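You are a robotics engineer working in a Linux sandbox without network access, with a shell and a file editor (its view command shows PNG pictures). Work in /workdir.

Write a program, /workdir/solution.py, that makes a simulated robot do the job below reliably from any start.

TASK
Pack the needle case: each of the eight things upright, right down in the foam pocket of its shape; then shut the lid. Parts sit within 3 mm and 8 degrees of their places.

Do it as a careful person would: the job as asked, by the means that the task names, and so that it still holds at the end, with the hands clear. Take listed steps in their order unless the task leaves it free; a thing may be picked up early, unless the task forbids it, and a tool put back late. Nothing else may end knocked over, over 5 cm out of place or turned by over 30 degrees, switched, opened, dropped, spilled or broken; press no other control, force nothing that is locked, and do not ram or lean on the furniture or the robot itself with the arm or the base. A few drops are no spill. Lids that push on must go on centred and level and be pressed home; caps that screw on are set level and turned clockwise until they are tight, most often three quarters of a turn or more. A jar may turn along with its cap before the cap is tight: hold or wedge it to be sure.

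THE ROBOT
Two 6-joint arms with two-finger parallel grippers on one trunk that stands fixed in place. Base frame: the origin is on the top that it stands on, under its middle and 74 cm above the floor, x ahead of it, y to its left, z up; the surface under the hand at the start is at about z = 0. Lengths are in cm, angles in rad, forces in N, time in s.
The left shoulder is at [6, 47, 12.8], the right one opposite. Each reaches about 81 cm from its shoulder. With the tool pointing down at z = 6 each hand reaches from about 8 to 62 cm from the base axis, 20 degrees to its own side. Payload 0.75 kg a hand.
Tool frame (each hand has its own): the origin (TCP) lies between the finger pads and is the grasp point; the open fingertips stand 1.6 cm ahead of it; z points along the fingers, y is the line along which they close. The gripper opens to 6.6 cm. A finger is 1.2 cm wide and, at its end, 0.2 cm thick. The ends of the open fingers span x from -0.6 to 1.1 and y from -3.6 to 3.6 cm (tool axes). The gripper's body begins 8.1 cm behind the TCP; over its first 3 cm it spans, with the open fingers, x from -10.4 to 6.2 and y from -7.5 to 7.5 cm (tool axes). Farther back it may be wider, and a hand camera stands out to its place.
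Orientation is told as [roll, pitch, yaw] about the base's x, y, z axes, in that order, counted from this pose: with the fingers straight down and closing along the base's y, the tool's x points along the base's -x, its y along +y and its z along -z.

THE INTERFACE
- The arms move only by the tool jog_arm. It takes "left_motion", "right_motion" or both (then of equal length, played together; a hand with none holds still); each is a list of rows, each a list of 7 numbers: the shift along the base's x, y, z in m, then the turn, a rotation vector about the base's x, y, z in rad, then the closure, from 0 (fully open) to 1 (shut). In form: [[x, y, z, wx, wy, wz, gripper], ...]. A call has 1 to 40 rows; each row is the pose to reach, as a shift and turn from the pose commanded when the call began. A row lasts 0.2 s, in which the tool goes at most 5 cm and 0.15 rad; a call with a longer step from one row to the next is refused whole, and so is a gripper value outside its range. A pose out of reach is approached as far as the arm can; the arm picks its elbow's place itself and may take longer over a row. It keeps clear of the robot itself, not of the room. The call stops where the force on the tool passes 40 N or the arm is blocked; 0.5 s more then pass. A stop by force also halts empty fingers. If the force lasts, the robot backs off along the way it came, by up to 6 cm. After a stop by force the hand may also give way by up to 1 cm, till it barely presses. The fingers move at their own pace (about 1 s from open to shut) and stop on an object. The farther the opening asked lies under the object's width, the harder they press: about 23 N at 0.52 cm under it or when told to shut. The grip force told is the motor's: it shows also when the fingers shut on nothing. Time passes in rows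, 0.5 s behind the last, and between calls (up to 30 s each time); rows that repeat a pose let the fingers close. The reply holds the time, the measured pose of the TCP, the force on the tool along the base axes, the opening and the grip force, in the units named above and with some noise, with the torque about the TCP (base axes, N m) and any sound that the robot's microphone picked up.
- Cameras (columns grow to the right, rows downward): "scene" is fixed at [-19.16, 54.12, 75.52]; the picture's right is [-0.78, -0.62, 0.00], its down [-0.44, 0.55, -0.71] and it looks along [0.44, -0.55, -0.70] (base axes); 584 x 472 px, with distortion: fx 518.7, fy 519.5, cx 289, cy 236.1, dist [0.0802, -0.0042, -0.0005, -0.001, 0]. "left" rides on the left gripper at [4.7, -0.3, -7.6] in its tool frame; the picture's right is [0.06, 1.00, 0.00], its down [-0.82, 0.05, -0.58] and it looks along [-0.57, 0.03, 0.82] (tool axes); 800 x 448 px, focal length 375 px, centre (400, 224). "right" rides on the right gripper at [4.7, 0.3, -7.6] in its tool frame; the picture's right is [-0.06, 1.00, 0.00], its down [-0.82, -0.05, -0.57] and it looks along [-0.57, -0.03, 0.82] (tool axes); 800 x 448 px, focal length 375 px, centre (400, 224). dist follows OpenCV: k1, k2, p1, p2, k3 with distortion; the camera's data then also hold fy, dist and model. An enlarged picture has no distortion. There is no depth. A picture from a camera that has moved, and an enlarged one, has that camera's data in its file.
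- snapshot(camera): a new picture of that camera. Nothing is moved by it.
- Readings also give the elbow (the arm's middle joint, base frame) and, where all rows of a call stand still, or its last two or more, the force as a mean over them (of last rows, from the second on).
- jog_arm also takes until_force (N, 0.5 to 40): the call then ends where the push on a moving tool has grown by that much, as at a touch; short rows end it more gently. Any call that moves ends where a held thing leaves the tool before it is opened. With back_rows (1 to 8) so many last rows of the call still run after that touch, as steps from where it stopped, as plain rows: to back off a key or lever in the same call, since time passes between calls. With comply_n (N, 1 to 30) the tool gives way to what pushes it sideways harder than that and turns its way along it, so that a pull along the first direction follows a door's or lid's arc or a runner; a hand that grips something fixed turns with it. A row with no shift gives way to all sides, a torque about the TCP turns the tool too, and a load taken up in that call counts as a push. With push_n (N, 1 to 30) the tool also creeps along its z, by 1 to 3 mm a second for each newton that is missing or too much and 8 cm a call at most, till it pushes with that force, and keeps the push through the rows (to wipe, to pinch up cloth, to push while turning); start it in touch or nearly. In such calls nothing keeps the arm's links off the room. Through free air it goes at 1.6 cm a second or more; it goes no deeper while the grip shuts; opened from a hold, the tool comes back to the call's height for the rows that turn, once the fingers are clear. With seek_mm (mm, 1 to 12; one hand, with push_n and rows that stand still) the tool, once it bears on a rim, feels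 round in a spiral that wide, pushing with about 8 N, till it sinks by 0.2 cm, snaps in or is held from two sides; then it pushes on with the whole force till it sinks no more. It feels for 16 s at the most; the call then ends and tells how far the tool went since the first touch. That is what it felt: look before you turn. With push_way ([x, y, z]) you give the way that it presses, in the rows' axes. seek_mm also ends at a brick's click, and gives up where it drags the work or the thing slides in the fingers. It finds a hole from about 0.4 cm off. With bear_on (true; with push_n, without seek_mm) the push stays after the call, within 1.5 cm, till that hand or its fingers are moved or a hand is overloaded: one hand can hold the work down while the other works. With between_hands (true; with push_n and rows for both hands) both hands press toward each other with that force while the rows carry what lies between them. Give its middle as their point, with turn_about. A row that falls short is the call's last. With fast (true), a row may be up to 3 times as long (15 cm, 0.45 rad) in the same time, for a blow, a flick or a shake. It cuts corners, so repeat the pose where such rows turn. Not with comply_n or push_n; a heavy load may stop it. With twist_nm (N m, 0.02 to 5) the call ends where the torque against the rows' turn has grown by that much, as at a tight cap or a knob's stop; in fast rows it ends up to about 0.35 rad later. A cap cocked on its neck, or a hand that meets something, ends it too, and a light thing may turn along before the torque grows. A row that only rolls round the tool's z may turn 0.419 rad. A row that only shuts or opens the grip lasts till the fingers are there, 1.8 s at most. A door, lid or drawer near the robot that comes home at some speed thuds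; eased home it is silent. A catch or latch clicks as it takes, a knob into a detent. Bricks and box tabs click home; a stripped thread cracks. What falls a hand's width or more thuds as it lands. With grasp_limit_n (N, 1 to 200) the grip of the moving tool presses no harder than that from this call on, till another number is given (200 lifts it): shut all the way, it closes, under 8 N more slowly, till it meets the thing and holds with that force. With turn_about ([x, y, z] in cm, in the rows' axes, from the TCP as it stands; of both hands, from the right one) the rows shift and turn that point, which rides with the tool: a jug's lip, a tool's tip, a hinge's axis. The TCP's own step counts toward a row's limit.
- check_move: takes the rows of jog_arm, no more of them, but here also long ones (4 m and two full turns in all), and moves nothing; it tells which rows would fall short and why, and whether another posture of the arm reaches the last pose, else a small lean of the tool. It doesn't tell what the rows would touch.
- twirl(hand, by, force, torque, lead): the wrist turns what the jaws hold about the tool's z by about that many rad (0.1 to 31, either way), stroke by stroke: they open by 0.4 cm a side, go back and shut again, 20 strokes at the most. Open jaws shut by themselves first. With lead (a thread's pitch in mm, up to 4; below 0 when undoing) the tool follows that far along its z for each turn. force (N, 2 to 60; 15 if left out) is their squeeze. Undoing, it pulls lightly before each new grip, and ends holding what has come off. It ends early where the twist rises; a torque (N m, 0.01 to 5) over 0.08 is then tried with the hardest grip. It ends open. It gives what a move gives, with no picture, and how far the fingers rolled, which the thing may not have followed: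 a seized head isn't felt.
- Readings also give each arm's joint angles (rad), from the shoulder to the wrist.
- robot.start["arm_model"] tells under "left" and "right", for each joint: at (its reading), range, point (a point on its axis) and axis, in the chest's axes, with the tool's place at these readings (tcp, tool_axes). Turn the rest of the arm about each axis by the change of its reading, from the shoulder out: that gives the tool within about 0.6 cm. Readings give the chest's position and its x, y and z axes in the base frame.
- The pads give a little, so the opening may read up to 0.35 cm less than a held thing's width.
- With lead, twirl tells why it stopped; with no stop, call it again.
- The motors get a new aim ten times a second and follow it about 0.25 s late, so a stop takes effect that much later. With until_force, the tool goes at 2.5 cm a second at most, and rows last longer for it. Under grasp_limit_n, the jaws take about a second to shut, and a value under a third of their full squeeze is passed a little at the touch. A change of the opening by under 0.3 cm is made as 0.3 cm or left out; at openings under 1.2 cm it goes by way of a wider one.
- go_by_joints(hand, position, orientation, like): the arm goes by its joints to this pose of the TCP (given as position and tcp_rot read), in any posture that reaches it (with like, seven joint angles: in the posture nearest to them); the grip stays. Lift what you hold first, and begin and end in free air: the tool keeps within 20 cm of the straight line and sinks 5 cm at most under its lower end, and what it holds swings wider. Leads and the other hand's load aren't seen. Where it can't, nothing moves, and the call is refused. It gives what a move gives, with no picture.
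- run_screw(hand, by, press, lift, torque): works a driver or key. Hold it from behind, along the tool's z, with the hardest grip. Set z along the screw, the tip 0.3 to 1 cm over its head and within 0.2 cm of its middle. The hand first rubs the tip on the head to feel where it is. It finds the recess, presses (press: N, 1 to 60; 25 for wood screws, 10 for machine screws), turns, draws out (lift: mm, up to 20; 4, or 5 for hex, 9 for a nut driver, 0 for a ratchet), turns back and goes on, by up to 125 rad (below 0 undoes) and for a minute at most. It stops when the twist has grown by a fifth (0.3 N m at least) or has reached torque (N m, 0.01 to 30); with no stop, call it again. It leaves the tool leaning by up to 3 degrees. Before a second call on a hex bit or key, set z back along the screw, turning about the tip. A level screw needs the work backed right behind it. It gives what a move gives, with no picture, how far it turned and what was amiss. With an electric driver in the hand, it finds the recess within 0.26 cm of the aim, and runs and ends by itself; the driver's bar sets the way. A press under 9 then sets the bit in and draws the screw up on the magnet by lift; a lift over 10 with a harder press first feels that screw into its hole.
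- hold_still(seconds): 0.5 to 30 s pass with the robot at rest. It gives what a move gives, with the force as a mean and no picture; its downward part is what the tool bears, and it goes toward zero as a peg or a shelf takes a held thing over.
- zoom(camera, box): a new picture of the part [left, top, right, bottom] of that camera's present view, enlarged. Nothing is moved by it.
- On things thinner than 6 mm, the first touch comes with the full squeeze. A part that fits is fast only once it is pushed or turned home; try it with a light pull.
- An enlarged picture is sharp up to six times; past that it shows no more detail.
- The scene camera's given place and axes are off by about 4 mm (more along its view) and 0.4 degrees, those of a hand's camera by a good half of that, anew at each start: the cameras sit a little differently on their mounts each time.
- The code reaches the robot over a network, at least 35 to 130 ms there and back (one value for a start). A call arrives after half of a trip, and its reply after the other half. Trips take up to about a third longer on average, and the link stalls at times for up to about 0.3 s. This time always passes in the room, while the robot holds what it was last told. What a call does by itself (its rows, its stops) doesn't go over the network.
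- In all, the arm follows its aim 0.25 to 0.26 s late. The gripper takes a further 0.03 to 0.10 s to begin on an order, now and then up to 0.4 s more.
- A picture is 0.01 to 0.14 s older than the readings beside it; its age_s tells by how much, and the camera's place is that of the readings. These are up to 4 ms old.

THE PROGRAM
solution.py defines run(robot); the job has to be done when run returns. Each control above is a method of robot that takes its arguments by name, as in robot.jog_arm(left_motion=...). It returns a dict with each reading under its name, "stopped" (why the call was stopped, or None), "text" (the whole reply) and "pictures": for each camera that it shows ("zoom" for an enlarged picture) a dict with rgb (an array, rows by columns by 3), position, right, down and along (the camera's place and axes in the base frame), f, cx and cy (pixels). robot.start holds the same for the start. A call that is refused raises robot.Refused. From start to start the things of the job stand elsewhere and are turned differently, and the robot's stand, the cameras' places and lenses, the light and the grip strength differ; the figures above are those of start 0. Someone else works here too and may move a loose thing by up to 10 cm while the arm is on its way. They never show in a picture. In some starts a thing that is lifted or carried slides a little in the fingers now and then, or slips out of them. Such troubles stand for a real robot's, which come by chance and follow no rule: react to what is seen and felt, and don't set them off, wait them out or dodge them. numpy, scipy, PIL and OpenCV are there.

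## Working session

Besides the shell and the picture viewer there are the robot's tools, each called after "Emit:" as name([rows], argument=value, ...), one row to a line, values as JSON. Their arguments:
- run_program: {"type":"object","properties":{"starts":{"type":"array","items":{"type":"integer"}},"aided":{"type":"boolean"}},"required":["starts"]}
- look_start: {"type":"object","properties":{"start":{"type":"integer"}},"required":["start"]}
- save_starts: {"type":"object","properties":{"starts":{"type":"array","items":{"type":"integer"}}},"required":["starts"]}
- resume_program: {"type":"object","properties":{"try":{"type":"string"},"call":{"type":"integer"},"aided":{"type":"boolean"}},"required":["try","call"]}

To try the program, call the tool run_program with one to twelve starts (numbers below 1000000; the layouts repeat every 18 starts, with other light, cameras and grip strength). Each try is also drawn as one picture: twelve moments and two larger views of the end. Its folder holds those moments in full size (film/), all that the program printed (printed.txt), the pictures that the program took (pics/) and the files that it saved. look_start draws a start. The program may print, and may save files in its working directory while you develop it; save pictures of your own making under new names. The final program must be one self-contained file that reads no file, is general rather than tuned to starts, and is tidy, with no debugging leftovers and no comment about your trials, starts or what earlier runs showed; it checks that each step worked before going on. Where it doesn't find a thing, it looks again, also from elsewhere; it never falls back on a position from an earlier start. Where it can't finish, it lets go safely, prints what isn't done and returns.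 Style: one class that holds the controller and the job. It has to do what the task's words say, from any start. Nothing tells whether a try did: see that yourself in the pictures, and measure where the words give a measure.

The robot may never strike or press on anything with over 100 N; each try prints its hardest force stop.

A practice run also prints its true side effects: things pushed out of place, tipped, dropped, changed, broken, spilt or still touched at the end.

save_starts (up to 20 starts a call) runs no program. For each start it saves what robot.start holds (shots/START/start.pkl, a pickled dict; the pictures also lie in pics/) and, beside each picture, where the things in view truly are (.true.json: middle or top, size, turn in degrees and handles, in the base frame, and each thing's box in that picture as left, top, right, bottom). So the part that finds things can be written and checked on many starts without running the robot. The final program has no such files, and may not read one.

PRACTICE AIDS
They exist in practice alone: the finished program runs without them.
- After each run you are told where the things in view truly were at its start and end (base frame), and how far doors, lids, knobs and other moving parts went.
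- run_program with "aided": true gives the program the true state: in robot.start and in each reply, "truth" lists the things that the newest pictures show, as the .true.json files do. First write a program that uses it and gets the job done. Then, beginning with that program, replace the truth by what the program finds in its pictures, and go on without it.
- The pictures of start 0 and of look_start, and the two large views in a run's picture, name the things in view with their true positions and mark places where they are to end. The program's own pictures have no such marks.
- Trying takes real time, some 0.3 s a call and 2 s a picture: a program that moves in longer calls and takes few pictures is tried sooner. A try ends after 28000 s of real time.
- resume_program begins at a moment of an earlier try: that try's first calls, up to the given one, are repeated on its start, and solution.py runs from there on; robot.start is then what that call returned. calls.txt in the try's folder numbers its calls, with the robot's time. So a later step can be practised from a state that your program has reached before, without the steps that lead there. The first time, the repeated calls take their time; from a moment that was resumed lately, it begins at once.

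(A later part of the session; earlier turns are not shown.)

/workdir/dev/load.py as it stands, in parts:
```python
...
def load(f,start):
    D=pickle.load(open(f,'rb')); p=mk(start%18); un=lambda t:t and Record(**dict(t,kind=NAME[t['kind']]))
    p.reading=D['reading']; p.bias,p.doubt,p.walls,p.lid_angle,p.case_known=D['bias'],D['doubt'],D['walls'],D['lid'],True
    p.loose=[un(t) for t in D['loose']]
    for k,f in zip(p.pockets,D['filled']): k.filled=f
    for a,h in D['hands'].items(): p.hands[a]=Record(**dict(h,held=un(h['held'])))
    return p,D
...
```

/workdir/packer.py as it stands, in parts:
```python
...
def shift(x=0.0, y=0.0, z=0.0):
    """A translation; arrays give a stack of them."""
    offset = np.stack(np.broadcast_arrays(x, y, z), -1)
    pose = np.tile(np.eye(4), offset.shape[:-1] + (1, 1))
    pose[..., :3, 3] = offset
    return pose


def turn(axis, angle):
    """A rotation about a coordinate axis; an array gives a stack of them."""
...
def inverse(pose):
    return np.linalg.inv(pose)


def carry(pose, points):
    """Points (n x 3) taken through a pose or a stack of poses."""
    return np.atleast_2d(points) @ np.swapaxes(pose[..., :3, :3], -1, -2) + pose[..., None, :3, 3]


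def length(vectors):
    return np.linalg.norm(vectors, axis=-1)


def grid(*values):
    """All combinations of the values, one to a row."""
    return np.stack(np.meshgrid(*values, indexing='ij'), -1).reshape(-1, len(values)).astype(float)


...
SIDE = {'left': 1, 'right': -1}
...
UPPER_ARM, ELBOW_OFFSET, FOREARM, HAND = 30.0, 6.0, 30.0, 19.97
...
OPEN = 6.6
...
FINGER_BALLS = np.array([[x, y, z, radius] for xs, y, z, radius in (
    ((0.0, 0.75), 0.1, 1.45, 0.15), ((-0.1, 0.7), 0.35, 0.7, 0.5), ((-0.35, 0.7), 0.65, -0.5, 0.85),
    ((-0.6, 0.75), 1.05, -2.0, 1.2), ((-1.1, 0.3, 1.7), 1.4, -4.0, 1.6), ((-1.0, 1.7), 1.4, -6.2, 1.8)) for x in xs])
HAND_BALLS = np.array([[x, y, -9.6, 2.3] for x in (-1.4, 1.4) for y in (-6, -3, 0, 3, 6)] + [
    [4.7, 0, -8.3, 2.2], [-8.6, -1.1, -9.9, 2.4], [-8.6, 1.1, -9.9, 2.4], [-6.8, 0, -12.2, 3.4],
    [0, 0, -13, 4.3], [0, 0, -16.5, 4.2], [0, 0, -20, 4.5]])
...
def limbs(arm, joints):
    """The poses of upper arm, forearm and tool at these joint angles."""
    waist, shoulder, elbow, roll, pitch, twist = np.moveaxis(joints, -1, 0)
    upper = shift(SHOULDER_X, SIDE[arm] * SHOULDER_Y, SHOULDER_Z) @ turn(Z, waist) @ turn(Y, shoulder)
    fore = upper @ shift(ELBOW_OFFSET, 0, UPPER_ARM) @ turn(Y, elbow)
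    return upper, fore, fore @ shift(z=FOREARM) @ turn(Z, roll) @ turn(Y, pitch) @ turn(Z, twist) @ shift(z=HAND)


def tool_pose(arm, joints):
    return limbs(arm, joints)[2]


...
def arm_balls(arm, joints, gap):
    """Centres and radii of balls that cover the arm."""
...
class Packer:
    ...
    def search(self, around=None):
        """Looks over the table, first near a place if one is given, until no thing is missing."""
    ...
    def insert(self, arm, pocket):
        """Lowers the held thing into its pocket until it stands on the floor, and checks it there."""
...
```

```bash
cd /workdir && cat src/60_handling.py src/70_lid.py src/90_run.py; cat dev/p1.py; cat dev/wrap.py
```

```text
    # ------------------------------------------------------------------------------------------ taking and placing

    def hold(self, arm, thing, grip, taking):
        """The tool's pose and the gap with which to take or leave a thing in this grip."""
        (price,), (pose,), (gap,) = self.holds(arm, thing, [grip], taking, thing)
        if np.isinf(price):
            raise self.Trouble(f'the {arm} hand has no room for the {thing.kind.name}')
        return pose, gap

    def is_near(self, arm, pose):
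        miss = change(self.tool(arm) @ PINCH, pose @ PINCH)
        return length(miss[:3]) < 1.6 and length(miss[3:]) < 0.35

    def holding(self, arm):
        return self.hands[arm].held is not None and self.reading[arm + '_finger_gap'] > 0.8

    def take(self, arm, thing, grip):
        """Comes up to a thing, measures it afresh, grips it and lifts it."""
        pose, gap = self.hold(arm, thing, grip, True)
        for _ in range(4):
            self.set_gap(arm, gap)
            self.travel(arm, self.before(pose))
            view = self.look(arm)
            self.fit_case(view)
            same = [new for new in self.observe(view) if new.kind is thing.kind
                    and length(middle(new) - middle(thing)) < 12]
            if not same:
                self.loose = [other for other in self.loose if other is not thing]
                raise self.Trouble(f'the {thing.kind.name} is not where it was')
            thing = min(same, key=lambda new: length(middle(new) - middle(thing)))
            if not thing.sure:
                raise self.Trouble(f'the {thing.kind.name} seems to have fallen over')
            pose, gap = self.hold(arm, thing, grip, True)
            if self.is_near(arm, self.before(pose)):
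                break
        else:
            raise self.Trouble(f'the {thing.kind.name} does not stay in one place')
        self.set_gap(arm, gap)
        start = self.before(pose)
        self.settle(arm, start, 0.25)
        self.settle(arm, moved(start, 0.45 * change(start, pose)), 0.2)
        thing.sure = False
        self.glide(arm, pose, 0.4, free=False)
        if length(change(self.tool(arm) @ PINCH, pose @ PINCH)[:3]) > 0.7:
            raise self.Trouble(f'the fingers met something at the {thing.kind.name}')
        self.settle(arm, pose, 0.12, tries=2)
        if not -0.6 < self.set_gap(arm, 0) - grip.width < 0.4:
            raise self.Trouble(f'the fingers did not close on the {thing.kind.name}')
        held = self.hands[arm].held = Record(kind=thing.kind, grip=grip, pose=inverse(grip.pose))
        self.loose = [other for other in self.loose if other is not thing]
        standing = pose @ held.pose
        standing[:2, 3] += change(pose @ PINCH, self.tool(arm) @ PINCH)[:2] * 0.5
        view = self.look_closer(view, Record(kind=held.kind, pose=view.pose @ inverse(view.mount) @ held.pose))
        fit = self.fit_thing([view], held.kind, [(standing, 0)], shift(*standing[:3, 3]),
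                             [0.3, 0.3, 0.06, 0.008, 0.008, 0.04], 0.6)
        held.pose = held.anchor = view.mount @ inverse(view.pose) @ (fit.pose if fit.score > 0.6 else standing)
        self.retreat(arm, HOVER @ self.tool(arm))

    def measure_held(self, arm):
        """Looks how the thing lies in the fingers; it may have slid or swung."""
        held = self.hands[arm].held
        if not self.holding(arm):
            raise self.Trouble(f'the {held.kind.name} has left the fingers')
        view = self.look(arm)
        if not self.fit_case(view) and view.misses_case:
            self.follow_case(view)
        view = self.look_closer(view, Record(kind=held.kind, pose=view.pose @ inverse(view.mount) @ held.pose))
        tool = view.pose @ inverse(view.mount)
        pinch = shift(*(tool @ PINCH)[:3, 3]) @ turn(Z, np.arctan2(-tool[X, Y], tool[Y, Y]))
        guesses = [(pinch @ shift(z=-slide) @ turn(Y, swing) @ inverse(pinch) @ tool @ held.anchor,
                    0.05 * abs(swing) + 0.02 * slide)
                   for swing, slide in grid([0, -0.2, 0.2, -0.45, 0.45, -0.8, 0.8], [0, 0.8])]
        slid = self.fit_thing([view], held.kind, guesses[:1], pinch, [0.05, 0.04, 0.3, 0.006, 0.012, 0.006], 0)
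        shifted = self.fit_thing([view], held.kind, guesses, pinch, [0.3, 0.08, 0.5, 0.02, 0.15, 0.02], 1.0)
        if max(slid.score, shifted.score) < 0.65:
            raise self.Trouble(f'the {held.kind.name} is not seen well in the fingers')
        held.pose = inverse(tool) @ slid.pose
        if shifted.fitting > 1.15 * slid.fitting + 5 or shifted.score > slid.score + 0.04:
            held.pose = held.anchor = inverse(tool) @ shifted.pose

    def bring(self, arm, goal):
        """Carries the held thing to above a goal. Gives the tool's pose that will put it there."""
        held = self.hands[arm].held
        for attempt in range(5):
            pose, _ = self.hold(arm, goal, Record(pose=inverse(held.pose), width=held.grip.width, price=0), False)
            if attempt and self.is_near(arm, self.above(arm, pose)):
                return pose
            self.travel(arm, self.above(arm, pose))
            self.measure_held(arm)
        raise self.Trouble(f'the {held.kind.name} does not stay still in the fingers')

    def above(self, arm, pose):
        """The pose from which the hand lowers a thing."""
        return HOVER @ pose if self.support((pose @ PINCH)[:3, 3]) else shift(z=2.0) @ pose

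    def let_go(self, arm):
        """Opens the fingers a little, draws them back and opens them wide."""
        hand = self.hands[arm]
        self.set_gap(arm, max(self.reading[arm + '_finger_gap'], hand.held.grip.width) + LEAVING_ROOM)
        hand.held = None
        self.retreat(arm, self.before(self.tool(arm)))

    def set_down(self, arm, goal, sure=True):
        """Puts the held thing on the table."""
        pose = self.bring(arm, goal)
        self.settle(arm, shift(z=0.6) @ pose, 0.15)
        self.glide(arm, shift(z=-0.15) @ pose, 0.25, free=False)
        self.loose.append(Record(kind=goal.kind, pose=self.tool(arm) @ self.hands[arm].held.pose, seen=0, sure=sure))
        self.let_go(arm)

    def press(self, arm, pose, height):
        """Lowers the held thing to a height over the tool pose that seats it. If it catches, it is pressed
        lightly and rocked in small circles. Tells whether it got there."""
        self.glide(arm, shift(z=height - 0.3) @ pose, 0.25, free=False)
        for radius in (0.2, 0.35, None):
            above = change(pose @ PINCH, self.tool(arm) @ PINCH)[Z]
            if above < height + 0.25 or radius is None:
                return above < height + 0.25
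            angles, swell = np.arange(1, 25) * np.pi / 4, np.sin(np.linspace(0.3, np.pi, 24)) ** 0.5
            steps = np.c_[radius * np.cos(angles), radius * np.sin(angles), np.zeros((24, 3)), 0.03 * np.sin(0.7 * angles)]
            centre = shift(z=max(height - 0.3, above - 0.7)) @ pose @ PINCH
            self.drive(arm, solve_joints(arm, moved(centre, steps * np.nan_to_num(swell)[:, None]) @ inverse(PINCH)), free=False)

    def insert(self, arm, pocket):
        """Lowers the held thing into its pocket until it stands on the floor, and checks it there."""
        depth = FOAM_Z - pocket.seat[Z, 3]
        for attempt in range(8):
            aside = shift(*0.09 * np.sqrt(attempt) * np.array([np.cos(2.4 * attempt), np.sin(2.4 * attempt)]))
            pose = aside @ self.bring(arm, self.seated(pocket))
            self.settle(arm, shift(z=depth + 0.45) @ pose, 0.05)
            entered = self.press(arm, pose, depth - 0.6)
            self.doubt[CASE, CASE] += np.diag([0.05, 0.05, 0.003]) ** 2
            if entered:
                pose[:2, 3] += change(pose @ PINCH, self.tool(arm) @ PINCH)[:2] / 2
                self.press(arm, pose, 0)
                break
            self.glide(arm, HOVER @ pose, 0.5)
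        else:
            raise self.Trouble(f'the {pocket.kind.name} does not go into its pocket')
        self.let_go(arm)
        pocket.filled = True
        view = self.look(arm)
        self.fit_case(view)
        self.check(pocket, self.look_closer(view, self.seated(pocket)))

    def sits_right(self, pocket, views):
        """Whether views show the thing right down and upright in its pocket."""
        seat = self.seated(pocket).pose
        guesses = [(shift(z=rise) @ seat, 0.02 * rise) for rise in (0, 0.6, 1.2, 2.2)]
        fit = self.fit_thing(views, pocket.kind, guesses, seat, [0.1, 0.1, 0.5, 0.06, 0.06, 0.04], 0.4, pocket)
        miss = change(seat, fit.pose)
        return fit.score > 0.65 and length(miss[:2]) < 0.3 and miss[Z] < 0.22 and length(miss[3:5]) < 0.1

    def check(self, pocket, view):
        """Checks a pocket in a view, and in doubt from two more sides. A thing that sits badly counts as loose."""
        if self.sits_right(pocket, [view]):
            return
        thing, views = self.seated(pocket), []
        for _ in range(2):
            views.append(self.look_at(thing, views))
        if not self.sits_right(pocket, views):
            pocket.filled, thing.seen, thing.sure = False, 0, False
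            self.upset.add(thing.kind.name)
            self.loose.append(thing)
            raise self.Trouble(f'the {pocket.kind.name} does not sit right in its pocket')

    def free_hand(self, arm):
        """Sets down what a hand holds, and draws it back."""
        hand = self.hands[arm]
        if self.holding(arm):
            self.retreat(arm, HOVER @ self.tool(arm))
            kind, grip = hand.held.kind, Record(pose=inverse(hand.held.pose), width=hand.held.grip.width, price=0)
            goals = [Record(kind=kind, pose=place @ lying, price=5 * steps + 0.1 * length((place - self.tool(arm))[:3, 3]))
                     for place in self.free_places(hand.held, 50) for lying, steps in resting(kind)]
            self.set_down(arm, min(goals, key=lambda goal: goal.price + self.holds(arm, goal, [grip], False)[0][0]), False)
        else:
            hand.held = None
            self.set_gap(arm, max(hand.gap, self.reading[arm + '_finger_gap'] + TAKING_ROOM * (not hand.gap)))
            if self.tool(arm)[Z, 3] < 9:
                self.retreat(arm, self.before(self.tool(arm)))

    # ------------------------------------------------------------------------------------------ the lid

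    def swing_lid(self):
        """Pushes the lid over with shut fingers that follow its outside."""
        count, angles = 3000, np.linspace(LID_OPEN + 0.25, 0.15, 25)
        x, inset, yaw = self.random.uniform([-11, 1.0, 0], [11, 2.5, 2 * np.pi], (count, 3)).T[..., None]
        leans = self.random.normal(size=(2, count, 1, 6)) * self.random.uniform(0, 0.6, (count, 1, 1)) * [0, 0, 0, 1, 1, 0]
        share = np.linspace(0, 1, len(angles))[:, None]
        strokes = nudge(leans[0] * (1 - share) + 0.6 * leans[1] * share) @ turn(Z, yaw) @ DOWN
        strokes[..., :3, 3] = (self.lid_pose(angles) @ shift(x, inset - LID_LENGTH, LID_DEPTH + 0.2))[..., :3, 3]
        strokes = strokes @ inverse(PINCH)
        facing = -(strokes[..., :3, Z] * self.lid_pose(angles)[:, :3, Z]).sum(-1)
        basic = 4 * np.maximum(0.55 - facing.min(1), 0) + (0.15 * np.abs(x) + np.abs(inset - 2))[:, 0]
        options = []
        for arm in ARMS:
            joints = solve_joints(arm, strokes)
            good = (reserve(joints).min(1) > 0.05) & (np.abs(np.diff(joints, axis=1)).max((1, 2)) < 0.12)
            good = np.flatnonzero(good)[:400]
            gaps, boxes = np.zeros((len(good), len(angles))), self.room_boxes() + self.case_boxes() + self.thing_boxes()
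            prices = (basic[good] + self.strain(arm, strokes[good], gaps, boxes).mean(1)
                      + self.strain(arm, strokes[good, 0], gaps[:, 0], self.obstacles()))
            options += [(price, arm, index) for price, index in zip(prices, good) if np.isfinite(price)]
        if not options:
            raise self.Trouble('no hand can reach behind the lid')
        _, arm, index = min(options)
        self.set_gap(arm, 0)
        self.travel(arm, strokes[index, 0])
        self.drive(arm, solve_joints(arm, strokes[index, 1:]), free=False)
        self.lid_angle = 0.0
        self.retreat(arm, HOVER @ self.tool(arm))

    def press_lid(self):
        """Presses on the front of the lid, ever harder, until its catch takes."""
        count = 1500
        x, azimuth, lean, yaw = self.random.uniform([-5, 0, 0, 0], [5, 2 * np.pi, 0.7, 2 * np.pi], (count, 4)).T
        poses = (self.lid_pose(0.0) @ shift(x, 1.6 - LID_LENGTH, LID_DEPTH) @ turn(Z, azimuth) @ turn(Y, lean)
                 @ turn(Z, yaw) @ DOWN @ inverse(PINCH))
        prices = {arm: self.strain(arm, shift(z=2.5) @ poses, np.zeros(count), self.obstacles()) + 8 * lean ** 2
                  + 0.3 * np.abs(x) + np.where(reserve(solve_joints(arm, shift(z=-6) @ poses)) > 0, 0, np.inf) for arm in ARMS}
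        arm = min(ARMS, key=lambda arm: prices[arm].min())
        if np.isinf(prices[arm].min()):
            raise self.Trouble('no hand can reach the front of the lid')
        pose = poses[prices[arm].argmin()]
        self.set_gap(arm, 0)
        self.travel(arm, shift(z=2.5) @ pose)
        self.settle(arm, shift(z=1.5) @ pose, 0.2)
        for depth in np.arange(0.4, 6.5, 0.6):
            self.drive(arm, solve_joints(arm, shift(z=np.array([0.6, 0.3, 0]) - depth) @ pose), free=False)
            height = change(pose @ PINCH, self.tool(arm) @ PINCH)[Z]
            self.shut = 'click' in self.reading['text'] or (depth > 2.5 and abs(height) < 0.25)
            if self.shut or height < -0.6:
                break
        self.drive(arm, solve_joints(arm, shift(z=np.linspace(-depth, 2.5, 12)) @ pose), free=False)
        if height < -0.6:
            self.lid_angle = LID_OPEN
        if not self.shut:
            raise self.Trouble('the catch of the lid does not take')

    def shut_lid(self):
        """Checks once more that every thing sits right, swings the lid down and presses it home."""
        if self.lid_angle:
            for pocket in self.pockets:
                self.check(pocket, self.look_at(self.seated(pocket)))
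            self.swing_lid()
        self.press_lid()

    # ------------------------------------------------------------------------------------------ the job

    def survey(self):
        """Finds the walls, the case and the things, and calibrates both arms."""
        self.find_walls(self.view_of('scene', self.robot.start['pictures']['scene']))
        for arm in ARMS:
            self.rise(arm)
        for arm in ARMS:
            self.park(arm)
        self.locate_case(self.look('scene'), anew=True)
        for arm in ARMS:
            self.calibrate(arm, 6)
            self.park(arm)
        view = self.look('scene')
        self.locate_case(view)
        self.find_walls(view)
        self.observe(view)
        self.surveyed = True

    def advance(self):
        """Does the next step of the job."""
        for arm in ARMS:
            self.free_hand(arm)
        if not self.surveyed:
            return self.survey()
        if all(pocket.filled for pocket in self.pockets):
            return self.shut_lid()
        self.search(self.mishap)
        self.mishap = None
        doubtful = [thing for thing in self.loose if not thing.sure]
        if doubtful:
            return self.examine(doubtful[0])
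        pocket, move = self.next_move()
        if move is None:
            self.setbacks += 3
            raise self.Trouble('no thing can be taken to its pocket')
        try:
            self.take(move.arm, move.thing, move.grip)
            if move.pocket is None:
                self.set_down(move.arm, move.goal)
            else:
                self.insert(move.arm, pocket)
        except self.Trouble:
            pocket.failures += 0.5
            self.upset.add(pocket.kind.name)
            self.mishap = self.tool(move.arm)[:3, 3]
            raise

    def work(self):
        """Works until the lid is shut or there have been too many setbacks, and then clears the hands."""
        for _ in range(80):
            if self.shut or self.setbacks > 25:
                break
            try:
                self.advance()
            except self.Trouble as trouble:
                self.setbacks += 1
                print(f'Setback: {trouble}.')
        for arm in ARMS:
            for step in (self.free_hand, self.park):
                try:
                    step(arm)
                except self.Trouble as trouble:
                    print(f'Setback: {trouble}.')
        undone = [f'the {pocket.kind.name} is not packed' for pocket in self.pockets if not pocket.filled]
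        undone += [] if self.shut else ['the lid is not shut']
        print(f"Not done: {'; '.join(undone)}." if undone else 'The case is packed and shut.')


def run(robot):
    Packer(robot).work()
import sys; sys.path.insert(0,'/workdir/dev')
from wrap import *
def run(robot):
    d=Packer(robot); rng=np.random.default_rng(1); out=[]
    for a in ARMS: d.rise(a)
    for a in ARMS: d.park(a)
    for n in range(360):
        arm=ARMS[n%3>0]; s=SIDE[arm]
        while True:
            az=-s*rng.uniform(-.3,2.0); R=turn(Z,rng.uniform(0,6.3))@turn(Y,rng.uniform(0,.9))@turn(Z,rng.uniform(0,6.3))@DOWN
            r=np.linspace(32,4,29); P=shift(6+r*np.cos(az),47*s+r*np.sin(az),rng.uniform(2,22))@R
            J=solve_joints(arm,P); ok=np.cumprod((reserve(J)>0)&np.r_[True,np.abs(np.diff(J,axis=0)).max(1)<.3]).sum()
            if ok>12: break
        J=np.vstack([np.linspace(d.hands[arm].aim,J[0],8)[1:-1],J[:ok]]); P=tool_pose(arm,J)
        rows=np.c_[change(tool_pose(arm,d.hands[arm].aim),P)*[.01,.01,.01,1,1,1],np.zeros(len(P))]
        try: t=robot.check_move(**{arm+'_motion':rows.tolist()})['text']
        except robot.Refused as e: t='REF'+str(e)
        out.append((arm,J,t))
    pickle.dump(out,open('probe.pkl','wb')); print(out[0][2][:500]); print(out[1][2][:500])
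import sys, time, pickle, traceback, builtins; sys.path.insert(0,'/workdir')
from packer import *
import packer
np.set_printoptions(precision=2,suppress=True,linewidth=200)
NAME={k.name:k for k in KINDS}
LOG=open('log.txt','w')
def log(*a): print(*a,file=LOG,flush=True)
packer.print=log
def short(k): return k.name.split()[-1]
class Spy:
    """counts calls and keeps the newest truth"""
    def __init__(s,r): s.r=r; s.start=r.start; s.n=0; s.truth=r.start.get('truth'); s.Refused=r.Refused; s.case=[t for t in s.truth or [] if t['name']=='needle case']
    def __getattr__(s,name):
        def f(**kw):
            s.n+=1; o=getattr(s.r,name)(**kw)
            if o.get('truth') is not None:
                s.truth=o['truth']; c=[t for t in s.truth if t['name']=='needle case']
                if c and s.case and (c[0]['centre'],c[0]['yaw'])!=(s.case[0]['centre'],s.case[0]['yaw']): log(f'[{s.n}] TRUECASE moved',s.case[0]['centre'],s.case[0]['yaw'],c[0]['centre'],c[0]['yaw'])
                s.case=c or s.case
                for t in s.truth:
                    if 'now' in t and abs(t['now']-s.__dict__.get('lid',110))>.15: log(f'[{s.n}] LID',t['now']); s.lid=t['now']
            if o.get('stopped'): log(f'[{s.n}] STOPPED',o['stopped'][:90])
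            t=[l for l in o['text'].split('\n') if any(w in l for w in ('reach','sound','hear','click','thud'))]
            if t: log(f'[{s.n}] TEXT',t)
            return o
        return f
class Dev(Packer):
    pics=True; verbose=False
    def __init__(s,robot):
        super().__init__(Spy(robot)); s.k=0; s.lastfit=None
    def p(s,*a): log(f'[{s.robot.n}]',*a)
    def true_of(s,kind,near):
        c=[t for t in (s.robot.truth or []) if t['name']==kind.name]
        return min(c,key=lambda t:length(np.array(t['centre'])-near)) if c else None
    def look(s,camera):
        v=super().look(camera); v.n=s.robot.n; s.lastview=v; return v
    def look_closer(s,view,thing,*a):
        v=super().look_closer(view,thing,*a); v.n=s.robot.n; s.lastview=v; return v
    def save(s,view,tag,fits=(),case=False):
        if not s.pics: return
        im=np.clip(view.image[:,:,::-1]*1.2,0,255).astype(np.uint8).copy()
        for f in fits:
            for P,uv,c in s.silhouette(view,f.kind,f.pose): cv2.polylines(im,[cv2.convexHull(np.clip(uv*16,-99999,99999).astype(np.int32))],True,(255,255,0),1,shift=4)
        if case and s.case_known:
            C=s.case_pose(); P,_,y=case_edges(carry(inverse(C),view.pose[:3,3])[0],[k for k in s.pockets if not k.filled]); P=carry(C,P); ok=s.shows(view,P,s.lid_boxes(s.lid_angle))
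            for u in pixels_of(view,P[ok]): cv2.circle(im,(int(round(u[0])),int(round(u[1]))),1,(255,0,255),-1)
        cv2.imwrite(f'd{getattr(view,"n",0):04d}_{tag}.jpg',im,[cv2.IMWRITE_JPEG_QUALITY,80])
    def fit_case(s,view,guess=None):
        b=s.case_pose(); v0=view.pose.copy(); ok=super().fit_case(view,guess); n=packer.converge.last[2:]
        if n[1]>40 and (s.verbose or (not ok and n[1]>90) or length(change(b,s.case_pose())[:2])>.3): s.p('case',view.camera,ok,int(n[0]),n[1],'cam',change(v0,view.pose)*[1,1,1,57,57,57],'case',change(b,s.case_pose())[[0,1,5]]*[1,1,57])
        if (not ok and n[1]>80): s.save(view,'case',case=True)
        return ok
    def tell(s,t):
        m=middle(t); tr=s.true_of(t.kind,m); tilt=np.degrees(np.arccos(np.clip(t.pose[2,2],-1,1)))
        return '%s(%.1f,%.1f %.2f/%.1f%s%s%s%s)'%(short(t.kind),m[0],m[1],t.score,t.seen,'' if t.sure else '?','' if tilt<10 else ' UP%s'%t.pose[:3,2].round(1),' err%.1f'%length(m-tr['centre']) if tr else '',' WRONG%d'%tr['tilt'] if tr and abs(tr['tilt']-tilt)>10 else '')
    def observe(s,view):
        th=super().observe(view)
        s.p('obs',view.camera,*map(s.tell,th)); s.save(view,'obs',th); return th
    def look_at(s,*a):
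        v=super().look_at(*a); s.seenfrom=getattr(s,'seenfrom',[])[-2:]+[v]; return v
    def examine(s,thing):
        n=len(s.loose)
        try: super().examine(thing)
        finally:
            ok=len(s.loose)==n
            s.p('EXAMINE',s.tell(s.loose[-1]) if ok else 'lost','lying %.3f tumbled %.3f'%(s.prevfit.merit,s.lastfit.merit))
            for v in s.seenfrom: s.save(v,'exam',s.loose[-1:] if ok else [s.lastfit])
            if s.pics: pickle.dump(dict(views=[{k:(x.astype(np.float16) if k=='image' else x) for k,x in vars(v).items() if k not in('hsv','masks')} for v in s.seenfrom],thing=(thing.kind.name,thing.pose),bias=s.bias,filled=[k.filled for k in s.pockets],truth=s.true_of(thing.kind,middle(thing))),open(f'exam{s.robot.n}.pkl','wb'))
    def fit_thing(s,*a,**k):
        f=super().fit_thing(*a,**k); s.prevfit=s.lastfit; s.lastfit=f; return f
    def measure_held(s,arm):
        h=s.hands[arm].held; b=h.pose.copy()
        try: super().measure_held(arm)
        finally:
            if s.holding(arm):
                v=s.lastview; f=Record(kind=h.kind,pose=v.pose@inverse(v.mount)@h.pose); m=middle(f); tr=s.true_of(h.kind,m); A,B=s.prevfit,s.lastfit; Hh=shift(z=h.kind.half[2])
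                s.p('held',short(h.kind),'SLIP' if h.anchor is h.pose else '','%.2f/%d %.2f/%d'%(A.score,A.fitting,B.score,B.fitting),'d',change(b@Hh,h.pose@Hh)[[0,1,2,4]]*[1,1,1,57],*(['err',s.rel(m)-s.trel(tr['centre']),'tilt %.1f vs'%np.degrees(np.arccos(min(1,f.pose[2,2]))),tr['tilt']] if tr else []))
                s.save(v,'held',[f],True)
    def rel(s,m): return carry(inverse(s.case_pose()),m)[0]
    def trel(s,m): return carry(inverse(truecase(s.robot.case)),m)[0]
    def press(s,arm,pose,height):
        n=s.robot.n; ok=super().press(arm,pose,height); s.p('press %.1f'%height,ok,s.robot.n-n,change(pose@PINCH,s.tool(arm)@PINCH)[:3]); return ok
    def sits_right(s,pocket,views):
        ok=super().sits_right(pocket,views)
        f=s.lastfit; seat=s.seated(pocket); tr=s.true_of(pocket.kind,middle(seat))
        s.p('CHECK',short(pocket.kind),ok,'%.2f'%f.score,change(seat.pose,f.pose)[:5]*[1,1,1,57,57],*(['true',s.trel(tr['centre'])-s.rel(middle(seat)),tr['tilt']] if tr else []))
        s.save(views[-1],'check',[f],True); return ok
    def settle(s,arm,pose,*a,**k):
        n=s.robot.n; m=super().settle(arm,pose,*a,**k)
        if s.verbose or length(m[:2])>.2: s.p('settle',s.robot.n-n,m)
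        return m
    def glide(s,arm,pose,pace=0.7,free=True):
        super().glide(arm,pose,pace,free)
        if not free and s.verbose: s.p('contact glide',change(pose@PINCH,s.tool(arm)@PINCH)*[1,1,1,57,57,57],s.reading[arm+'_ft_force'])
    def next_move(s):
        pk,m=super().next_move()
        if m: s.p('=== MOVE',short(pk.kind),m.arm,'%.1f'%m.price,'direct' if m.pocket else 'RELAY %s %s'%(m.goal.pose[:3,3],m.goal.pose[:3,2]),'w',m.grip.width,'lean %.0f'%np.degrees(np.arccos(-m.grip.pose[2,2])))
        return pk,m
    def advance(s):
        try: super().advance()
        except s.Trouble:
            s.p('at',' < '.join(f.name for f in traceback.extract_tb(sys.exc_info()[2])[::-1] if 'wrap' not in f.filename)); raise
    def dump(s,tag,**extra):
        flat=lambda t:t and dict(vars(t),kind=t.kind.name)
        pickle.dump(dict(reading={k:v for k,v in s.reading.items() if k!='pictures'},bias=s.bias,doubt=s.doubt,walls=s.walls,loose=[flat(t) for t in s.loose],filled=[k.filled for k in s.pockets],lid=s.lid_angle,hands={a:dict(vars(h),held=flat(h.held)) for a,h in s.hands.items()},**extra),open(f'{tag}{s.robot.n}.pkl','wb'))
    def route(s,arm,goal):
        try: way=super().route(arm,goal)
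        except s.Trouble: s.dump('route',arm=arm,goal=goal); raise
        s.dump('way',arm=arm,way=way); return way
    def swing_lid(s): s.p('=== LID'); super().swing_lid()
_cv=packer.converge
def _conv(*a,**k): _conv.last=_cv(*a,**k); return _conv.last
packer.converge=_conv
def truecase(T):
    c=[t for t in T if t['name']=='needle case'][0]; return shift(*c['centre'][:2])@turn(Z,np.radians(c['yaw']))@shift(0,1.4)
```

```bash
cd /workdir && cp packer.py solution.py && cat > dev/t7.py <<'E'
import sys,re,pickle; sys.path.insert(0,'/workdir')
from packer import *
np.set_printoptions(precision=2,suppress=True,linewidth=200)
D=pickle.load(open('runs/016_start9/probe.pkl','rb'))
from collections import Counter
print(Counter(re.sub(r'[\d.]+','#',re.sub(r'row [\d, a-z]*\(','(',t))[:150] for _,_,t in D).most_common(12))
for a,J,t in D[:6]: print(a,len(J),t[:400])
E
python3 dev/t7.py
```

```text
[("right hand would fall short: (row #: the arm would meet the robot's body; short by # cm and # rad; no clear posture reaches the last pose from here)", 146), ("left hand would fall short: (row #: the arm would meet the robot's body; short by # cm and # rad; no clear posture reaches the last pose from here)", 71), ('every row is in reach', 71), ("right hand would fall short: (row #: the arm would meet the robot's body; short by # cm and # rad; no clear posture reaches the last pose from here; i", 26), ('right hand would fall short: (row #: joint # at its end (# is at the shoulder); short by # cm and # rad; no clear posture reaches the last pose from h', 18), ("left hand would fall short: (row #: the arm would meet the robot's body; short by # cm and # rad; no clear posture reaches the last pose from here; it", 12), ('right hand would fall short: (row #: joint # at its end (# is at the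 shoulder); short by # cm and # rad; another posture of the arm reaches the last p', 8), ('left hand would fall short: (row #: joint # at its end (# is at the shoulder); short by # cm and # rad; no clear posture reaches the last pose from he', 6), ('left hand would fall short: (row #: joint # at its end (# is at the shoulder); short by # cm and # rad; another posture of the arm reaches the last po', 2)]
left 35 left hand would fall short: row 27, 28, 29, 30, 31, 32, 33, 34, 35 (row 27: the arm would meet the robot's body; short by 1.1 cm and 0.0 rad; no clear posture reaches the last pose from here)
right 30 right hand would fall short: row 22, 23, 24, 25, 26, 27, 28, 29, 30 (row 22: the arm would meet the robot's body; short by 1.3 cm and 0.0 rad; no clear posture reaches the last pose from here)
right 34 right hand would fall short: row 25, 26, 27, 28, 29, 30, 31, 32, 33, 34 (row 25: the arm would meet the robot's body; short by 1.3 cm and 0.0 rad; no clear posture reaches the last pose from here)
left 35 left hand would fall short: row 27, 28, 29, 30, 31, 32, 33, 34, 35 (row 27: the arm would meet the robot's body; short by 0.4 cm and 0.0 rad; no clear posture reaches the last pose from here)
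right 35 every row is in reach
right 35 right hand would fall short: row 5, 6, 7, 8, 9, 10, 11, 12, 13, 14, 15, 16, 17, 18, 19, 20, 21, 22, 23, 24, 25, 26, 27, 28, 29, 30, 31, 32, 33, 34, 35 (row 5: joint 6 at its end (1 is at the shoulder); short by 1.1 cm and 1.152 rad; another posture of the arm reaches the last pose)
```

```bash
cd /workdir && cat > dev/t7.py <<'E'
import sys,re,pickle; sys.path.insert(0,'/workdir')
from packer import *
np.set_printoptions(precision=2,suppress=True,linewidth=200)
D=pickle.load(open('runs/016_start9/probe.pkl','rb'))
hit=[];ok=[]
for a,J,t in D:
    m=re.search(r'\(row (\d+): ([^;]*); short by ([\d.]+) cm',t)
    if not m: ok.append((a,J[-1])); continue
    r=int(m[1])
    if 'body' in m[2] and r>8: hit.append((a,J[r-2],J[r-1],float(m[3])))
print(len(hit),len(ok))
def feats(a,j):
    c,r=arm_balls(a,j,OPEN); n=2*len(FINGER_BALLS)+len(HAND_BALLS); c=c[:n]-[6,47*SIDE[a],0]; r=r[:n]
    T=tool_pose(a,j); tcp=T[:3,3]-[6,47*SIDE[a],0]; w=tcp-HAND*T[:3,2]
    dax=length(c[:,:2])-r; k=dax.argmin()
    return tcp,w,dax[k],c[k,2],k
if __name__=='__main__':
  for a,j0,j1,s in sorted(hit,key=lambda h:feats(h[0],h[1])[0][2])[::4]:
    tcp,w,d,z,k=feats(a,j0)
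    print(a[0],'r %.1f z %.1f | wrist r %.1f z %.1f | nearest %.1f at z %.1f ball %d | short %.1f'%(length(tcp[:2]),tcp[2],length(w[:2]),w[2],d,z,k,s),j0)
E
python3 dev/t7.py
```

```text
250 71
l r 15.0 z 2.0 | wrist r 21.2 z 17.7 | nearest 9.4 at z 12.3 ball 35 | short 1.1 [-1.83 -0.03  2.61  0.49  1.13 -1.69]
r r 17.0 z 2.3 | wrist r 18.1 z 22.0 | nearest 10.8 at z 11.4 ball 35 | short 0.6 [ 1.62 -0.3   2.66 -0.23  0.87 -0.43]
r r 13.0 z 2.6 | wrist r 23.6 z 19.5 | nearest 10.0 at z 14.8 ball 37 | short 1.0 [ 0.68 -0.03  2.5   0.06  1.24  2.47]
r r 13.0 z 2.8 | wrist r 24.9 z 18.5 | nearest 10.7 at z 5.3 ball 4 | short 1.1 [ 0.51  0.03  2.47 -0.11  1.3  -2.25]
r r 15.0 z 3.0 | wrist r 27.0 z 18.8 | nearest 11.3 at z 4.3 ball 16 | short 0.6 [0.09 0.08 2.39 0.08 1.33 0.89]
l r 18.0 z 3.4 | wrist r 14.3 z 23.0 | nearest 7.9 at z 11.7 ball 26 | short 1.3 [-1.23 -0.49  2.75  0.1   0.7   1.63]
r r 16.0 z 3.8 | wrist r 16.8 z 23.7 | nearest 8.0 at z 13.6 ball 35 | short 1.2 [ 1.35 -0.41  2.66  0.04  0.93 -1.31]
l r 17.0 z 4.0 | wrist r 17.5 z 22.6 | nearest 10.8 at z 11.4 ball 31 | short 1.2 [-2.19 -0.34  2.66  0.45  0.98  0.05]
l r 15.0 z 4.3 | wrist r 14.5 z 23.2 | nearest 7.8 at z 12.4 ball 36 | short 0.5 [-1.22 -0.49  2.74  0.39  0.97 -0.22]
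l r 12.0 z 4.8 | wrist r 14.9 z 24.4 | nearest 6.3 at z 13.6 ball 36 | short 1.0 [-0.97 -0.51  2.71  0.11  1.1  -0.06]
r r 12.0 z 5.1 | wrist r 17.8 z 23.6 | nearest 5.2 at z 15.9 ball 37 | short 1.0 [ 0.76 -0.37  2.64  0.21  1.21  2.41]
r r 16.0 z 5.5 | wrist r 22.8 z 23.3 | nearest 10.9 at z 10.8 ball 10 | short 0.7 [ 0.03 -0.18  2.48  0.26  1.25 -1.48]
l r 15.0 z 5.9 | wrist r 11.9 z 25.4 | nearest 3.4 at z 13.9 ball 37 | short 1.3 [ 0.07 -0.69  2.76  0.19  0.94  2.49]
r r 15.0 z 6.2 | wrist r 23.4 z 20.5 | nearest 10.2 at z 11.5 ball 10 | short 0.8 [ 1.15 -0.07  2.5   0.45  1.39 -1.57]
r r 16.0 z 6.4 | wrist r 20.4 z 20.0 | nearest 10.2 at z 14.2 ball 36 | short 0.8 [ 1.77 -0.14  2.61 -0.63  1.33  0.37]
r r 19.0 z 6.7 | wrist r 11.7 z 23.0 | nearest 6.9 at z 12.3 ball 31 | short 0.7 [ 1.75 -0.62  2.82 -0.79  0.88  2.17]
l r 16.0 z 6.8 | wrist r 17.8 z 26.4 | nearest 8.4 at z 16.7 ball 30 | short 0.4 [-0.25 -0.44  2.58  0.18  1.12 -2.1 ]
l r 17.0 z 7.1 | wrist r 17.9 z 25.0 | nearest 8.5 at z 16.3 ball 31 | short 1.2 [-0.99 -0.4   2.61  0.48  1.15  0.98]
r r 15.0 z 7.3 | wrist r 17.8 z 26.6 | nearest 9.2 at z 16.6 ball 35 | short 1.2 [ 1.62 -0.45  2.58 -0.21  1.19 -0.55]
r r 14.0 z 7.7 | wrist r 20.9 z 25.5 | nearest 10.0 at z 17.1 ball 38 | short 1.1 [ 0.14 -0.31  2.51 -0.24  1.35 -2.03]
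l r 13.0 z 7.9 | wrist r 12.6 z 27.9 | nearest 3.0 at z 17.7 ball 37 | short 1.0 [-0.3  -0.72  2.68 -0.01  1.16  2.69]
l r 16.0 z 8.2 | wrist r 12.8 z 26.8 | nearest 5.8 at z 20.1 ball 39 | short 1.0 [-1.73 -0.68  2.7   0.42  1.07 -2.88]
r r 16.0 z 8.3 | wrist r 19.6 z 27.9 | nearest 9.4 at z 18.8 ball 30 | short 0.5 [ 0.57 -0.41  2.5  -0.02  1.24 -1.9 ]
l r 16.0 z 8.4 | wrist r 16.5 z 28.0 | nearest 7.7 at z 18.0 ball 30 | short 0.6 [-0.72 -0.54  2.58  0.2   1.15 -1.97]
l r 14.0 z 8.7 | wrist r 28.1 z 22.5 | nearest 11.7 at z 8.1 ball 1 | short 0.8 [-0.93 -0.    2.32 -0.12  1.63 -0.07]
r r 10.0 z 8.8 | wrist r 19.2 z 23.8 | nearest 5.1 at z 13.9 ball 10 | short 0.8 [-0.57 -0.32  2.59  0.33  1.53 -1.72]
l r 16.0 z 9.0 | wrist r 12.7 z 26.7 | nearest 5.4 at z 16.4 ball 26 | short 0.5 [ 0.43 -0.68  2.71 -0.54  1.16  2.38]
r r 15.0 z 9.2 | wrist r 13.9 z 29.0 | nearest 6.6 at z 18.6 ball 35 | short 1.2 [ 0.22 -0.67  2.62  0.12  1.15 -1.13]
l r 15.0 z 9.3 | wrist r 26.3 z 22.0 | nearest 10.8 at z 10.2 ball 5 | short 0.5 [ 0.35 -0.04  2.38 -0.39  1.61 -0.38]
r r 14.0 z 9.5 | wrist r 12.0 z 29.1 | nearest 4.9 at z 18.6 ball 26 | short 1.1 [-0.54 -0.77  2.66  0.2   1.18  1.86]
r r 10.0 z 9.9 | wrist r 14.1 z 27.8 | nearest 4.5 at z 20.8 ball 31 | short 0.8 [ 1.67 -0.64  2.65 -0.32  1.48  1.18]
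r r 14.0 z 10.4 | wrist r 10.2 z 29.4 | nearest 3.8 at z 18.6 ball 35 | short 1.3 [ 0.4  -0.86  2.68 -0.29  1.19 -1.17]
l r 9.0 z 10.6 | wrist r 13.8 z 29.0 | nearest 4.3 at z 21.7 ball 31 | short 1.3 [-1.06 -0.68  2.62 -0.24  1.52  1.08]
r r 15.0 z 10.7 | wrist r 9.1 z 27.8 | nearest 3.3 at z 16.9 ball 30 | short 1.2 [-0.17 -0.9   2.75  0.56  1.23 -2.49]
l r 11.0 z 11.0 | wrist r 23.1 z 26.8 | nearest 8.4 at z 12.1 ball 2 | short 0.5 [-1.02 -0.26  2.41 -0.02  1.64 -2.32]
r r 11.0 z 11.2 | wrist r 7.5 z 30.7 | nearest 0.9 at z 19.4 ball 31 | short 0.7 [ 1.02 -1.02  2.69 -0.15  1.31  1.55]
r r 9.0 z 11.3 | wrist r 9.8 z 30.6 | nearest 1.8 at z 20.1 ball 38 | short 0.8 [ 0.48 -0.9   2.66 -0.25  1.5  -2.21]
l r 11.0 z 11.5 | wrist r 12.3 z 29.1 | nearest 2.4 at z 19.8 ball 30 | short 0.4 [-0.76 -0.75  2.65 -0.42  1.52 -1.12]
l r 9.0 z 11.9 | wrist r 7.4 z 31.5 | nearest 2.6 at z 20.1 ball 36 | short 0.7 [-0.5  -1.03  2.66  0.17  1.46  0.29]
l r 10.0 z 12.2 | wrist r 10.3 z 32.1 | nearest 1.8 at z 21.8 ball 30 | short 0.9 [-2.   -0.89  2.6   0.03  1.44 -1.98]
r r 9.0 z 12.3 | wrist r 19.2 z 28.9 | nearest 4.9 at z 14.5 ball 4 | short 1.0 [ 0.01 -0.45  2.49  0.15  1.68 -2.05]
r r 7.0 z 12.6 | wrist r 16.3 z 30.2 | nearest 2.9 at z 16.4 ball 20 | short 1.0 [-0.18 -0.59  2.53  0.02  1.69  1.44]
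r r 8.0 z 12.9 | wrist r 5.2 z 32.5 | nearest 0.4 at z 20.5 ball 36 | short 0.4 [ 0.21 -1.14  2.65  0.14  1.51  0.01]
r r 7.0 z 13.1 | wrist r 5.5 z 33.0 | nearest 0.4 at z 21.0 ball 36 | short 1.3 [ 0.63 -1.12  2.63 -0.01  1.56  0.37]
l r 8.0 z 13.4 | wrist r 9.4 z 33.1 | nearest 1.7 at z 23.7 ball 31 | short 0.4 [-0.76 -0.93  2.58 -0.14  1.59  1.07]
l r 11.0 z 13.6 | wrist r 8.4 z 31.3 | nearest 1.8 at z 22.4 ball 35 | short 0.4 [-1.15 -0.97  2.65  0.46  1.57 -1.48]
l r 9.0 z 14.1 | wrist r 14.0 z 31.8 | nearest 2.5 at z 24.2 ball 35 | short 0.4 [-1.27 -0.71  2.54 -0.3   1.69 -1.04]
l r 8.0 z 14.3 | wrist r 13.0 z 31.2 | nearest 2.5 at z 21.7 ball 36 | short 0.5 [ 0.07 -0.75  2.58 -0.34  1.76  0.74]
r r 6.0 z 14.5 | wrist r 7.7 z 34.2 | nearest 1.0 at z 18.5 ball 23 | short 1.1 [ 0.53 -1.01  2.57  0.12  1.7   0.52]
l r 8.0 z 14.8 | wrist r 10.0 z 34.4 | nearest 2.2 at z 25.3 ball 26 | short 0.5 [-0.22 -0.91  2.53  0.17  1.65  2.13]
l r 5.0 z 15.0 | wrist r 4.3 z 34.9 | nearest -0.5 at z 23.3 ball 36 | short 0.8 [ 0.04 -1.17  2.58 -0.09  1.71 -0.17]
r r 16.0 z 15.3 | wrist r 7.2 z 27.8 | nearest 1.6 at z 15.3 ball 37 | short 1.2 [ 0.69 -1.01  2.78  0.88  1.58  1.57]
r r 12.0 z 15.7 | wrist r 10.3 z 28.8 | nearest 1.6 at z 23.7 ball 31 | short 1.2 [ 2.17 -0.85  2.7  -0.67  1.84  1.62]
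r r 7.0 z 15.9 | wrist r 14.4 z 33.0 | nearest 4.0 at z 23.5 ball 36 | short 0.5 [-0.73 -0.71  2.5   0.25  1.84 -0.88]
r r 7.0 z 16.2 | wrist r 9.6 z 32.9 | nearest 0.0 at z 22.7 ball 36 | short 0.9 [ 0.46 -0.92  2.59  0.38  1.93 -1.02]
r r 6.0 z 16.5 | wrist r 14.1 z 31.9 | nearest 2.1 at z 26.1 ball 37 | short 0.8 [ 0.23 -0.71  2.53  0.29  1.94  2.27]
l r 10.0 z 17.0 | wrist r 14.8 z 30.6 | nearest 2.3 at z 24.4 ball 35 | short 1.0 [ 0.36 -0.66  2.55 -0.52  1.89 -0.65]
r r 9.0 z 17.8 | wrist r 13.2 z 34.3 | nearest 1.5 at z 26.9 ball 35 | short 0.5 [-0.33 -0.77  2.48  0.41  1.87 -1.8 ]
r r 9.0 z 18.2 | wrist r 17.1 z 32.4 | nearest 3.3 at z 22.7 ball 23 | short 0.7 [ 2.16 -0.59  2.45 -0.41  1.95  1.73]
r r 8.0 z 18.5 | wrist r 13.0 z 35.6 | nearest 1.4 at z 28.8 ball 26 | short 0.6 [ 0.63 -0.78  2.44 -0.34  1.9   1.95]
l r 7.0 z 18.7 | wrist r 17.5 z 31.5 | nearest 2.4 at z 24.2 ball 23 | short 1.0 [ 0.36 -0.56  2.47 -0.35  2.04  1.49]
r r 5.0 z 18.8 | wrist r 8.8 z 36.0 | nearest -0.1 at z 25.8 ball 36 | short 0.9 [-0.4  -0.96  2.5   0.29  2.06 -1.05]
l r 5.0 z 19.7 | wrist r 7.4 z 37.9 | nearest -1.4 at z 28.1 ball 36 | short 0.9 [ 0.72 -1.01  2.45 -0.28  2.05  0.39]
```

```bash
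cd /workdir && cat > dev/t8.py <<'E'
import sys; sys.path.insert(0,'/workdir/dev')
from t7 import *
from scipy.optimize import least_squares
N=2*len(FINGER_BALLS)+len(HAND_BALLS)
def prep(L):
    out=[]
    for a,j in L:
        c,r=arm_balls(a,j,OPEN); c=c[:N]; r=r[:N]; U=limbs(a,j)[0]
        out.append((c-[6,47*SIDE[a],0],carry(inverse(U),c),carry(inverse(U@turn(Y,-j[1])),c)))
    return [np.array(x) for x in zip(*out)],r
mid=[(a,j0+(j1-j0)*.5) for a,j0,j1,s in hit]
(B,U,W),R=prep(mid)
def seg(P,a,b):
    a=np.array(a,float);b=np.array(b,float); t=np.clip((P-a)@(b-a)/((b-a)@(b-a)),0,1); return length(P-a-t[...,None]*(b-a))
def parts(p,B,U,W):
    return np.array([(seg(B,[0,0,0],[0,0,p[0]])-R).min(1)-p[1],(seg(U,[0,0,0],[0,0,30])-R).min(1)-p[2]])
f=lambda p:parts(p,B,U,W).min(0)
r=least_squares(f,[10,10,7],loss='soft_l1'); print(r.x,np.percentile(f(r.x),[0,2,10,50,90,98,100]))
P=parts(r.x,B,U,W); print(np.bincount(P.argmin(0)))
for i in np.argsort(-P.min(0))[:14]: print(P[:,i],mid[i][1],(seg(B[i],[0,0,0],[0,0,r.x[0]])-R).argmin(),tool_pose(*mid[i])[:3,3])
(B2,U2,W2),_=prep(ok); print(np.sort(parts(r.x,B2,U2,W2).min(0))[:10])
E
python3 dev/t8.py
```

```text
250 71
[-5.52 12.91  4.28] [-3.04 -2.08 -1.39  0.04  1.14  1.74  2.71]
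[163  87]
[4.62 2.71] [ 0.08 -0.84  2.46  0.3   1.95  1.75] 0 [  8.95 -41.21  18.44]
[5.18 2.56] [ 2.19 -0.6   2.46 -0.39  1.96  1.75] 1 [  9.04 -39.07  18.2 ]
[2.56 2.39] [-1.24 -0.79  2.54  0.33  1.82  1.83] 0 [13.25 45.1  15.66]
[5.2  2.21] [-0.36 -0.78  2.48  0.39  1.89 -1.83] 1 [ 12.69 -41.77  17.77]
[5.83 1.89] [-1.36 -0.79  2.47  0.46  2.01  0.49] 15 [ 14.45 -47.85  19.74]
[5.22 1.74] [-0.1  -0.87  2.42  0.25  1.99 -1.51] 14 [  9.59 -42.84  19.62]
[5.18 1.69] [ 0.52 -0.7   2.56  0.59  1.96  0.48] 19 [  2.89 -36.98  18.52]
[3.65 1.66] [ 0.39 -0.57  2.47 -0.33  2.05  1.52] 1 [11.04 42.91 18.66]
[5.61 1.56] [ 0.36 -0.74  2.5   0.45  1.98 -2.15] 1 [  5.75 -38.51  18.58]
[2.4  1.55] [-0.25 -0.93  2.54  0.16  1.67  2.11] 13 [13.35 48.46 14.85]
[5.2  1.53] [ 0.66 -0.79  2.45 -0.33  1.92  1.98] 14 [ 13.22 -49.01  18.49]
[3.9  1.48] [-2.23 -0.89  2.54  0.52  1.93 -0.02] 15 [12.09 39.72 18.38]
[2.91 1.47] [-1.06 -0.63  2.48 -0.28  1.87  1.56] 1 [ 3.94 39.79 16.39]
[1.41 1.84] [-0.76 -0.72  2.5   0.24  1.85 -0.9 ] 14 [ 12.5  -46.96  15.92]
[-1.56 -1.32 -1.31 -0.95 -0.69 -0.6  -0.55 -0.54 -0.41 -0.35]
```

```bash
cd /workdir && cat > dev/t8.py <<'E'
import sys; sys.path.insert(0,'/workdir/dev')
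from t7 import *
from scipy.optimize import least_squares
def prep(L):
    return [np.array(x) for x in zip(*[(shift(-6,-47*SIDE[a])@tool_pose(a,j),inverse(limbs(a,j)[0])@tool_pose(a,j),shift(-6,-47*SIDE[a])@limbs(a,j)[1]) for a,j in L])]
mid=[(a,j0+(j1-j0)*.5) for a,j0,j1,s in hit]
B,U,F=prep(mid)
def seg(P,a,b):
    a=np.array(a,float);b=np.array(b,float); t=np.clip((P-a)@(b-a)/((b-a)@(b-a)),0,1); return length(P-a-t[...,None]*(b-a))
def parts(p,B,U,F):
    H=grid([0],[0],np.linspace(p[0],-20,21)); Y_=grid([0],np.linspace(-1,1,5)*p[6],[p[7]])
    return np.array([seg(carry(B,H),[0,0,p[1]],[0,0,p[2]]).min(1)-p[3],seg(carry(U,H),[0,0,0],[p[5],0,30]).min(1)-p[4],seg(carry(B,Y_),[0,0,p[1]],[0,0,p[2]]).min(1)-p[8]])
f=lambda p:parts(p,B,U,F).min(0)
best=None
rng=np.random.default_rng(0)
for k in range(20):
    r=least_squares(f,np.array([0,0,8,14,8,2,3,-8,12])+rng.normal(size=9)*2,loss='soft_l1')
    if best is None or r.cost<best.cost: best=r
r=best; print(r.x,np.percentile(f(r.x),[0,2,10,50,90,98,100]))
P=parts(r.x,B,U,F); print(np.bincount(P.argmin(0)))
for i in np.argsort(-np.abs(P.min(0)))[:14]: print(P[:,i],mid[i][1],B[i][:3,3],B[i][:3,2])
print(np.sort(parts(r.x,*prep(ok)).min(0))[:10])
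E
python3 dev/t8.py
```

```text
250 71
[-19.96 -21.26   4.15  13.99   7.09  50.43   3.51   0.65   9.45] [-0.97 -0.69 -0.34  0.08  0.18  0.19  0.2 ]
[  0 243   7]
[ 6.75 -0.97  9.1 ] [-1.21 -0.71  2.88  0.66  0.52 -1.75] [ 12.6  -16.16   6.18] [ 0.46 -0.35 -0.82]
[18.66 -0.95  2.84] [1.52 0.06 2.33 0.03 1.51 1.83] [ 0.21 14.5   6.02] [-0.06 -0.69 -0.72]
[19.1  -0.91  3.61] [-0.92 -0.01  2.33 -0.12  1.62 -0.07] [  6.19 -12.     8.68] [-0.52  0.5  -0.69]
[ 8.41 -0.87  8.85] [ 1.21 -1.18  2.87 -0.89  1.42  1.  ] [16.47  0.03 13.5 ] [ 0.75 -0.2  -0.63]
[ 7.78 -0.86  8.16] [ 0.11 -0.88  2.87  0.57  0.66  1.39] [17.49  8.6   8.54] [ 0.47  0.38 -0.79]
[ 6.81 -0.68  9.72] [-1.23 -0.48  2.85  0.74  0.61 -0.67] [ 13.25 -14.31   3.17] [ 0.45 -0.13 -0.88]
[18.03 -0.66  2.25] [-1.4  -0.    2.37 -0.05  1.52 -1.88] [  1.2  -13.45   6.77] [-0.17  0.66 -0.73]
[18.68 -0.63  3.25] [-0.54 -0.11  2.37  0.13  1.71 -0.84] [10.96 -3.47 10.83] [-0.56  0.49 -0.67]
[ 7.95 -0.59  6.69] [ 1.77 -0.64  2.83 -0.78  0.9   2.17] [ 7.81 16.77  6.68] [ 0.5   0.29 -0.82]
[ 6.6  -0.58  7.69] [-0.73 -0.37  2.83  0.81  0.73 -1.71] [18.17 -3.48  2.18] [ 0.4   0.28 -0.87]
[ 9.94 -0.55  3.69] [ 0.4  -1.35  2.83 -0.04  1.16  0.08] [10.85  3.82 10.5 ] [ 0.46  0.15 -0.88]
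[ 8.8  -0.52  5.55] [ 0.04 -0.77  2.82 -0.75  1.05 -0.48] [ 13.36 -11.29   8.78] [ 0.17 -0.59 -0.79]
[ 9.69 -0.51  4.88] [ 0.92 -1.04  2.82 -0.35  0.9   2.24] [13.73  9.14  9.99] [ 0.49  0.2  -0.85]
[17.65 -0.46  3.19] [ 0.05 -0.07  2.4  -0.16  1.58 -2.27] [12.21 -2.69  8.38] [-0.68 -0.2  -0.71]
[-1.49 -1.37 -1.19 -1.11 -1.08 -1.02 -1.01 -1.01 -0.99 -0.94]
```

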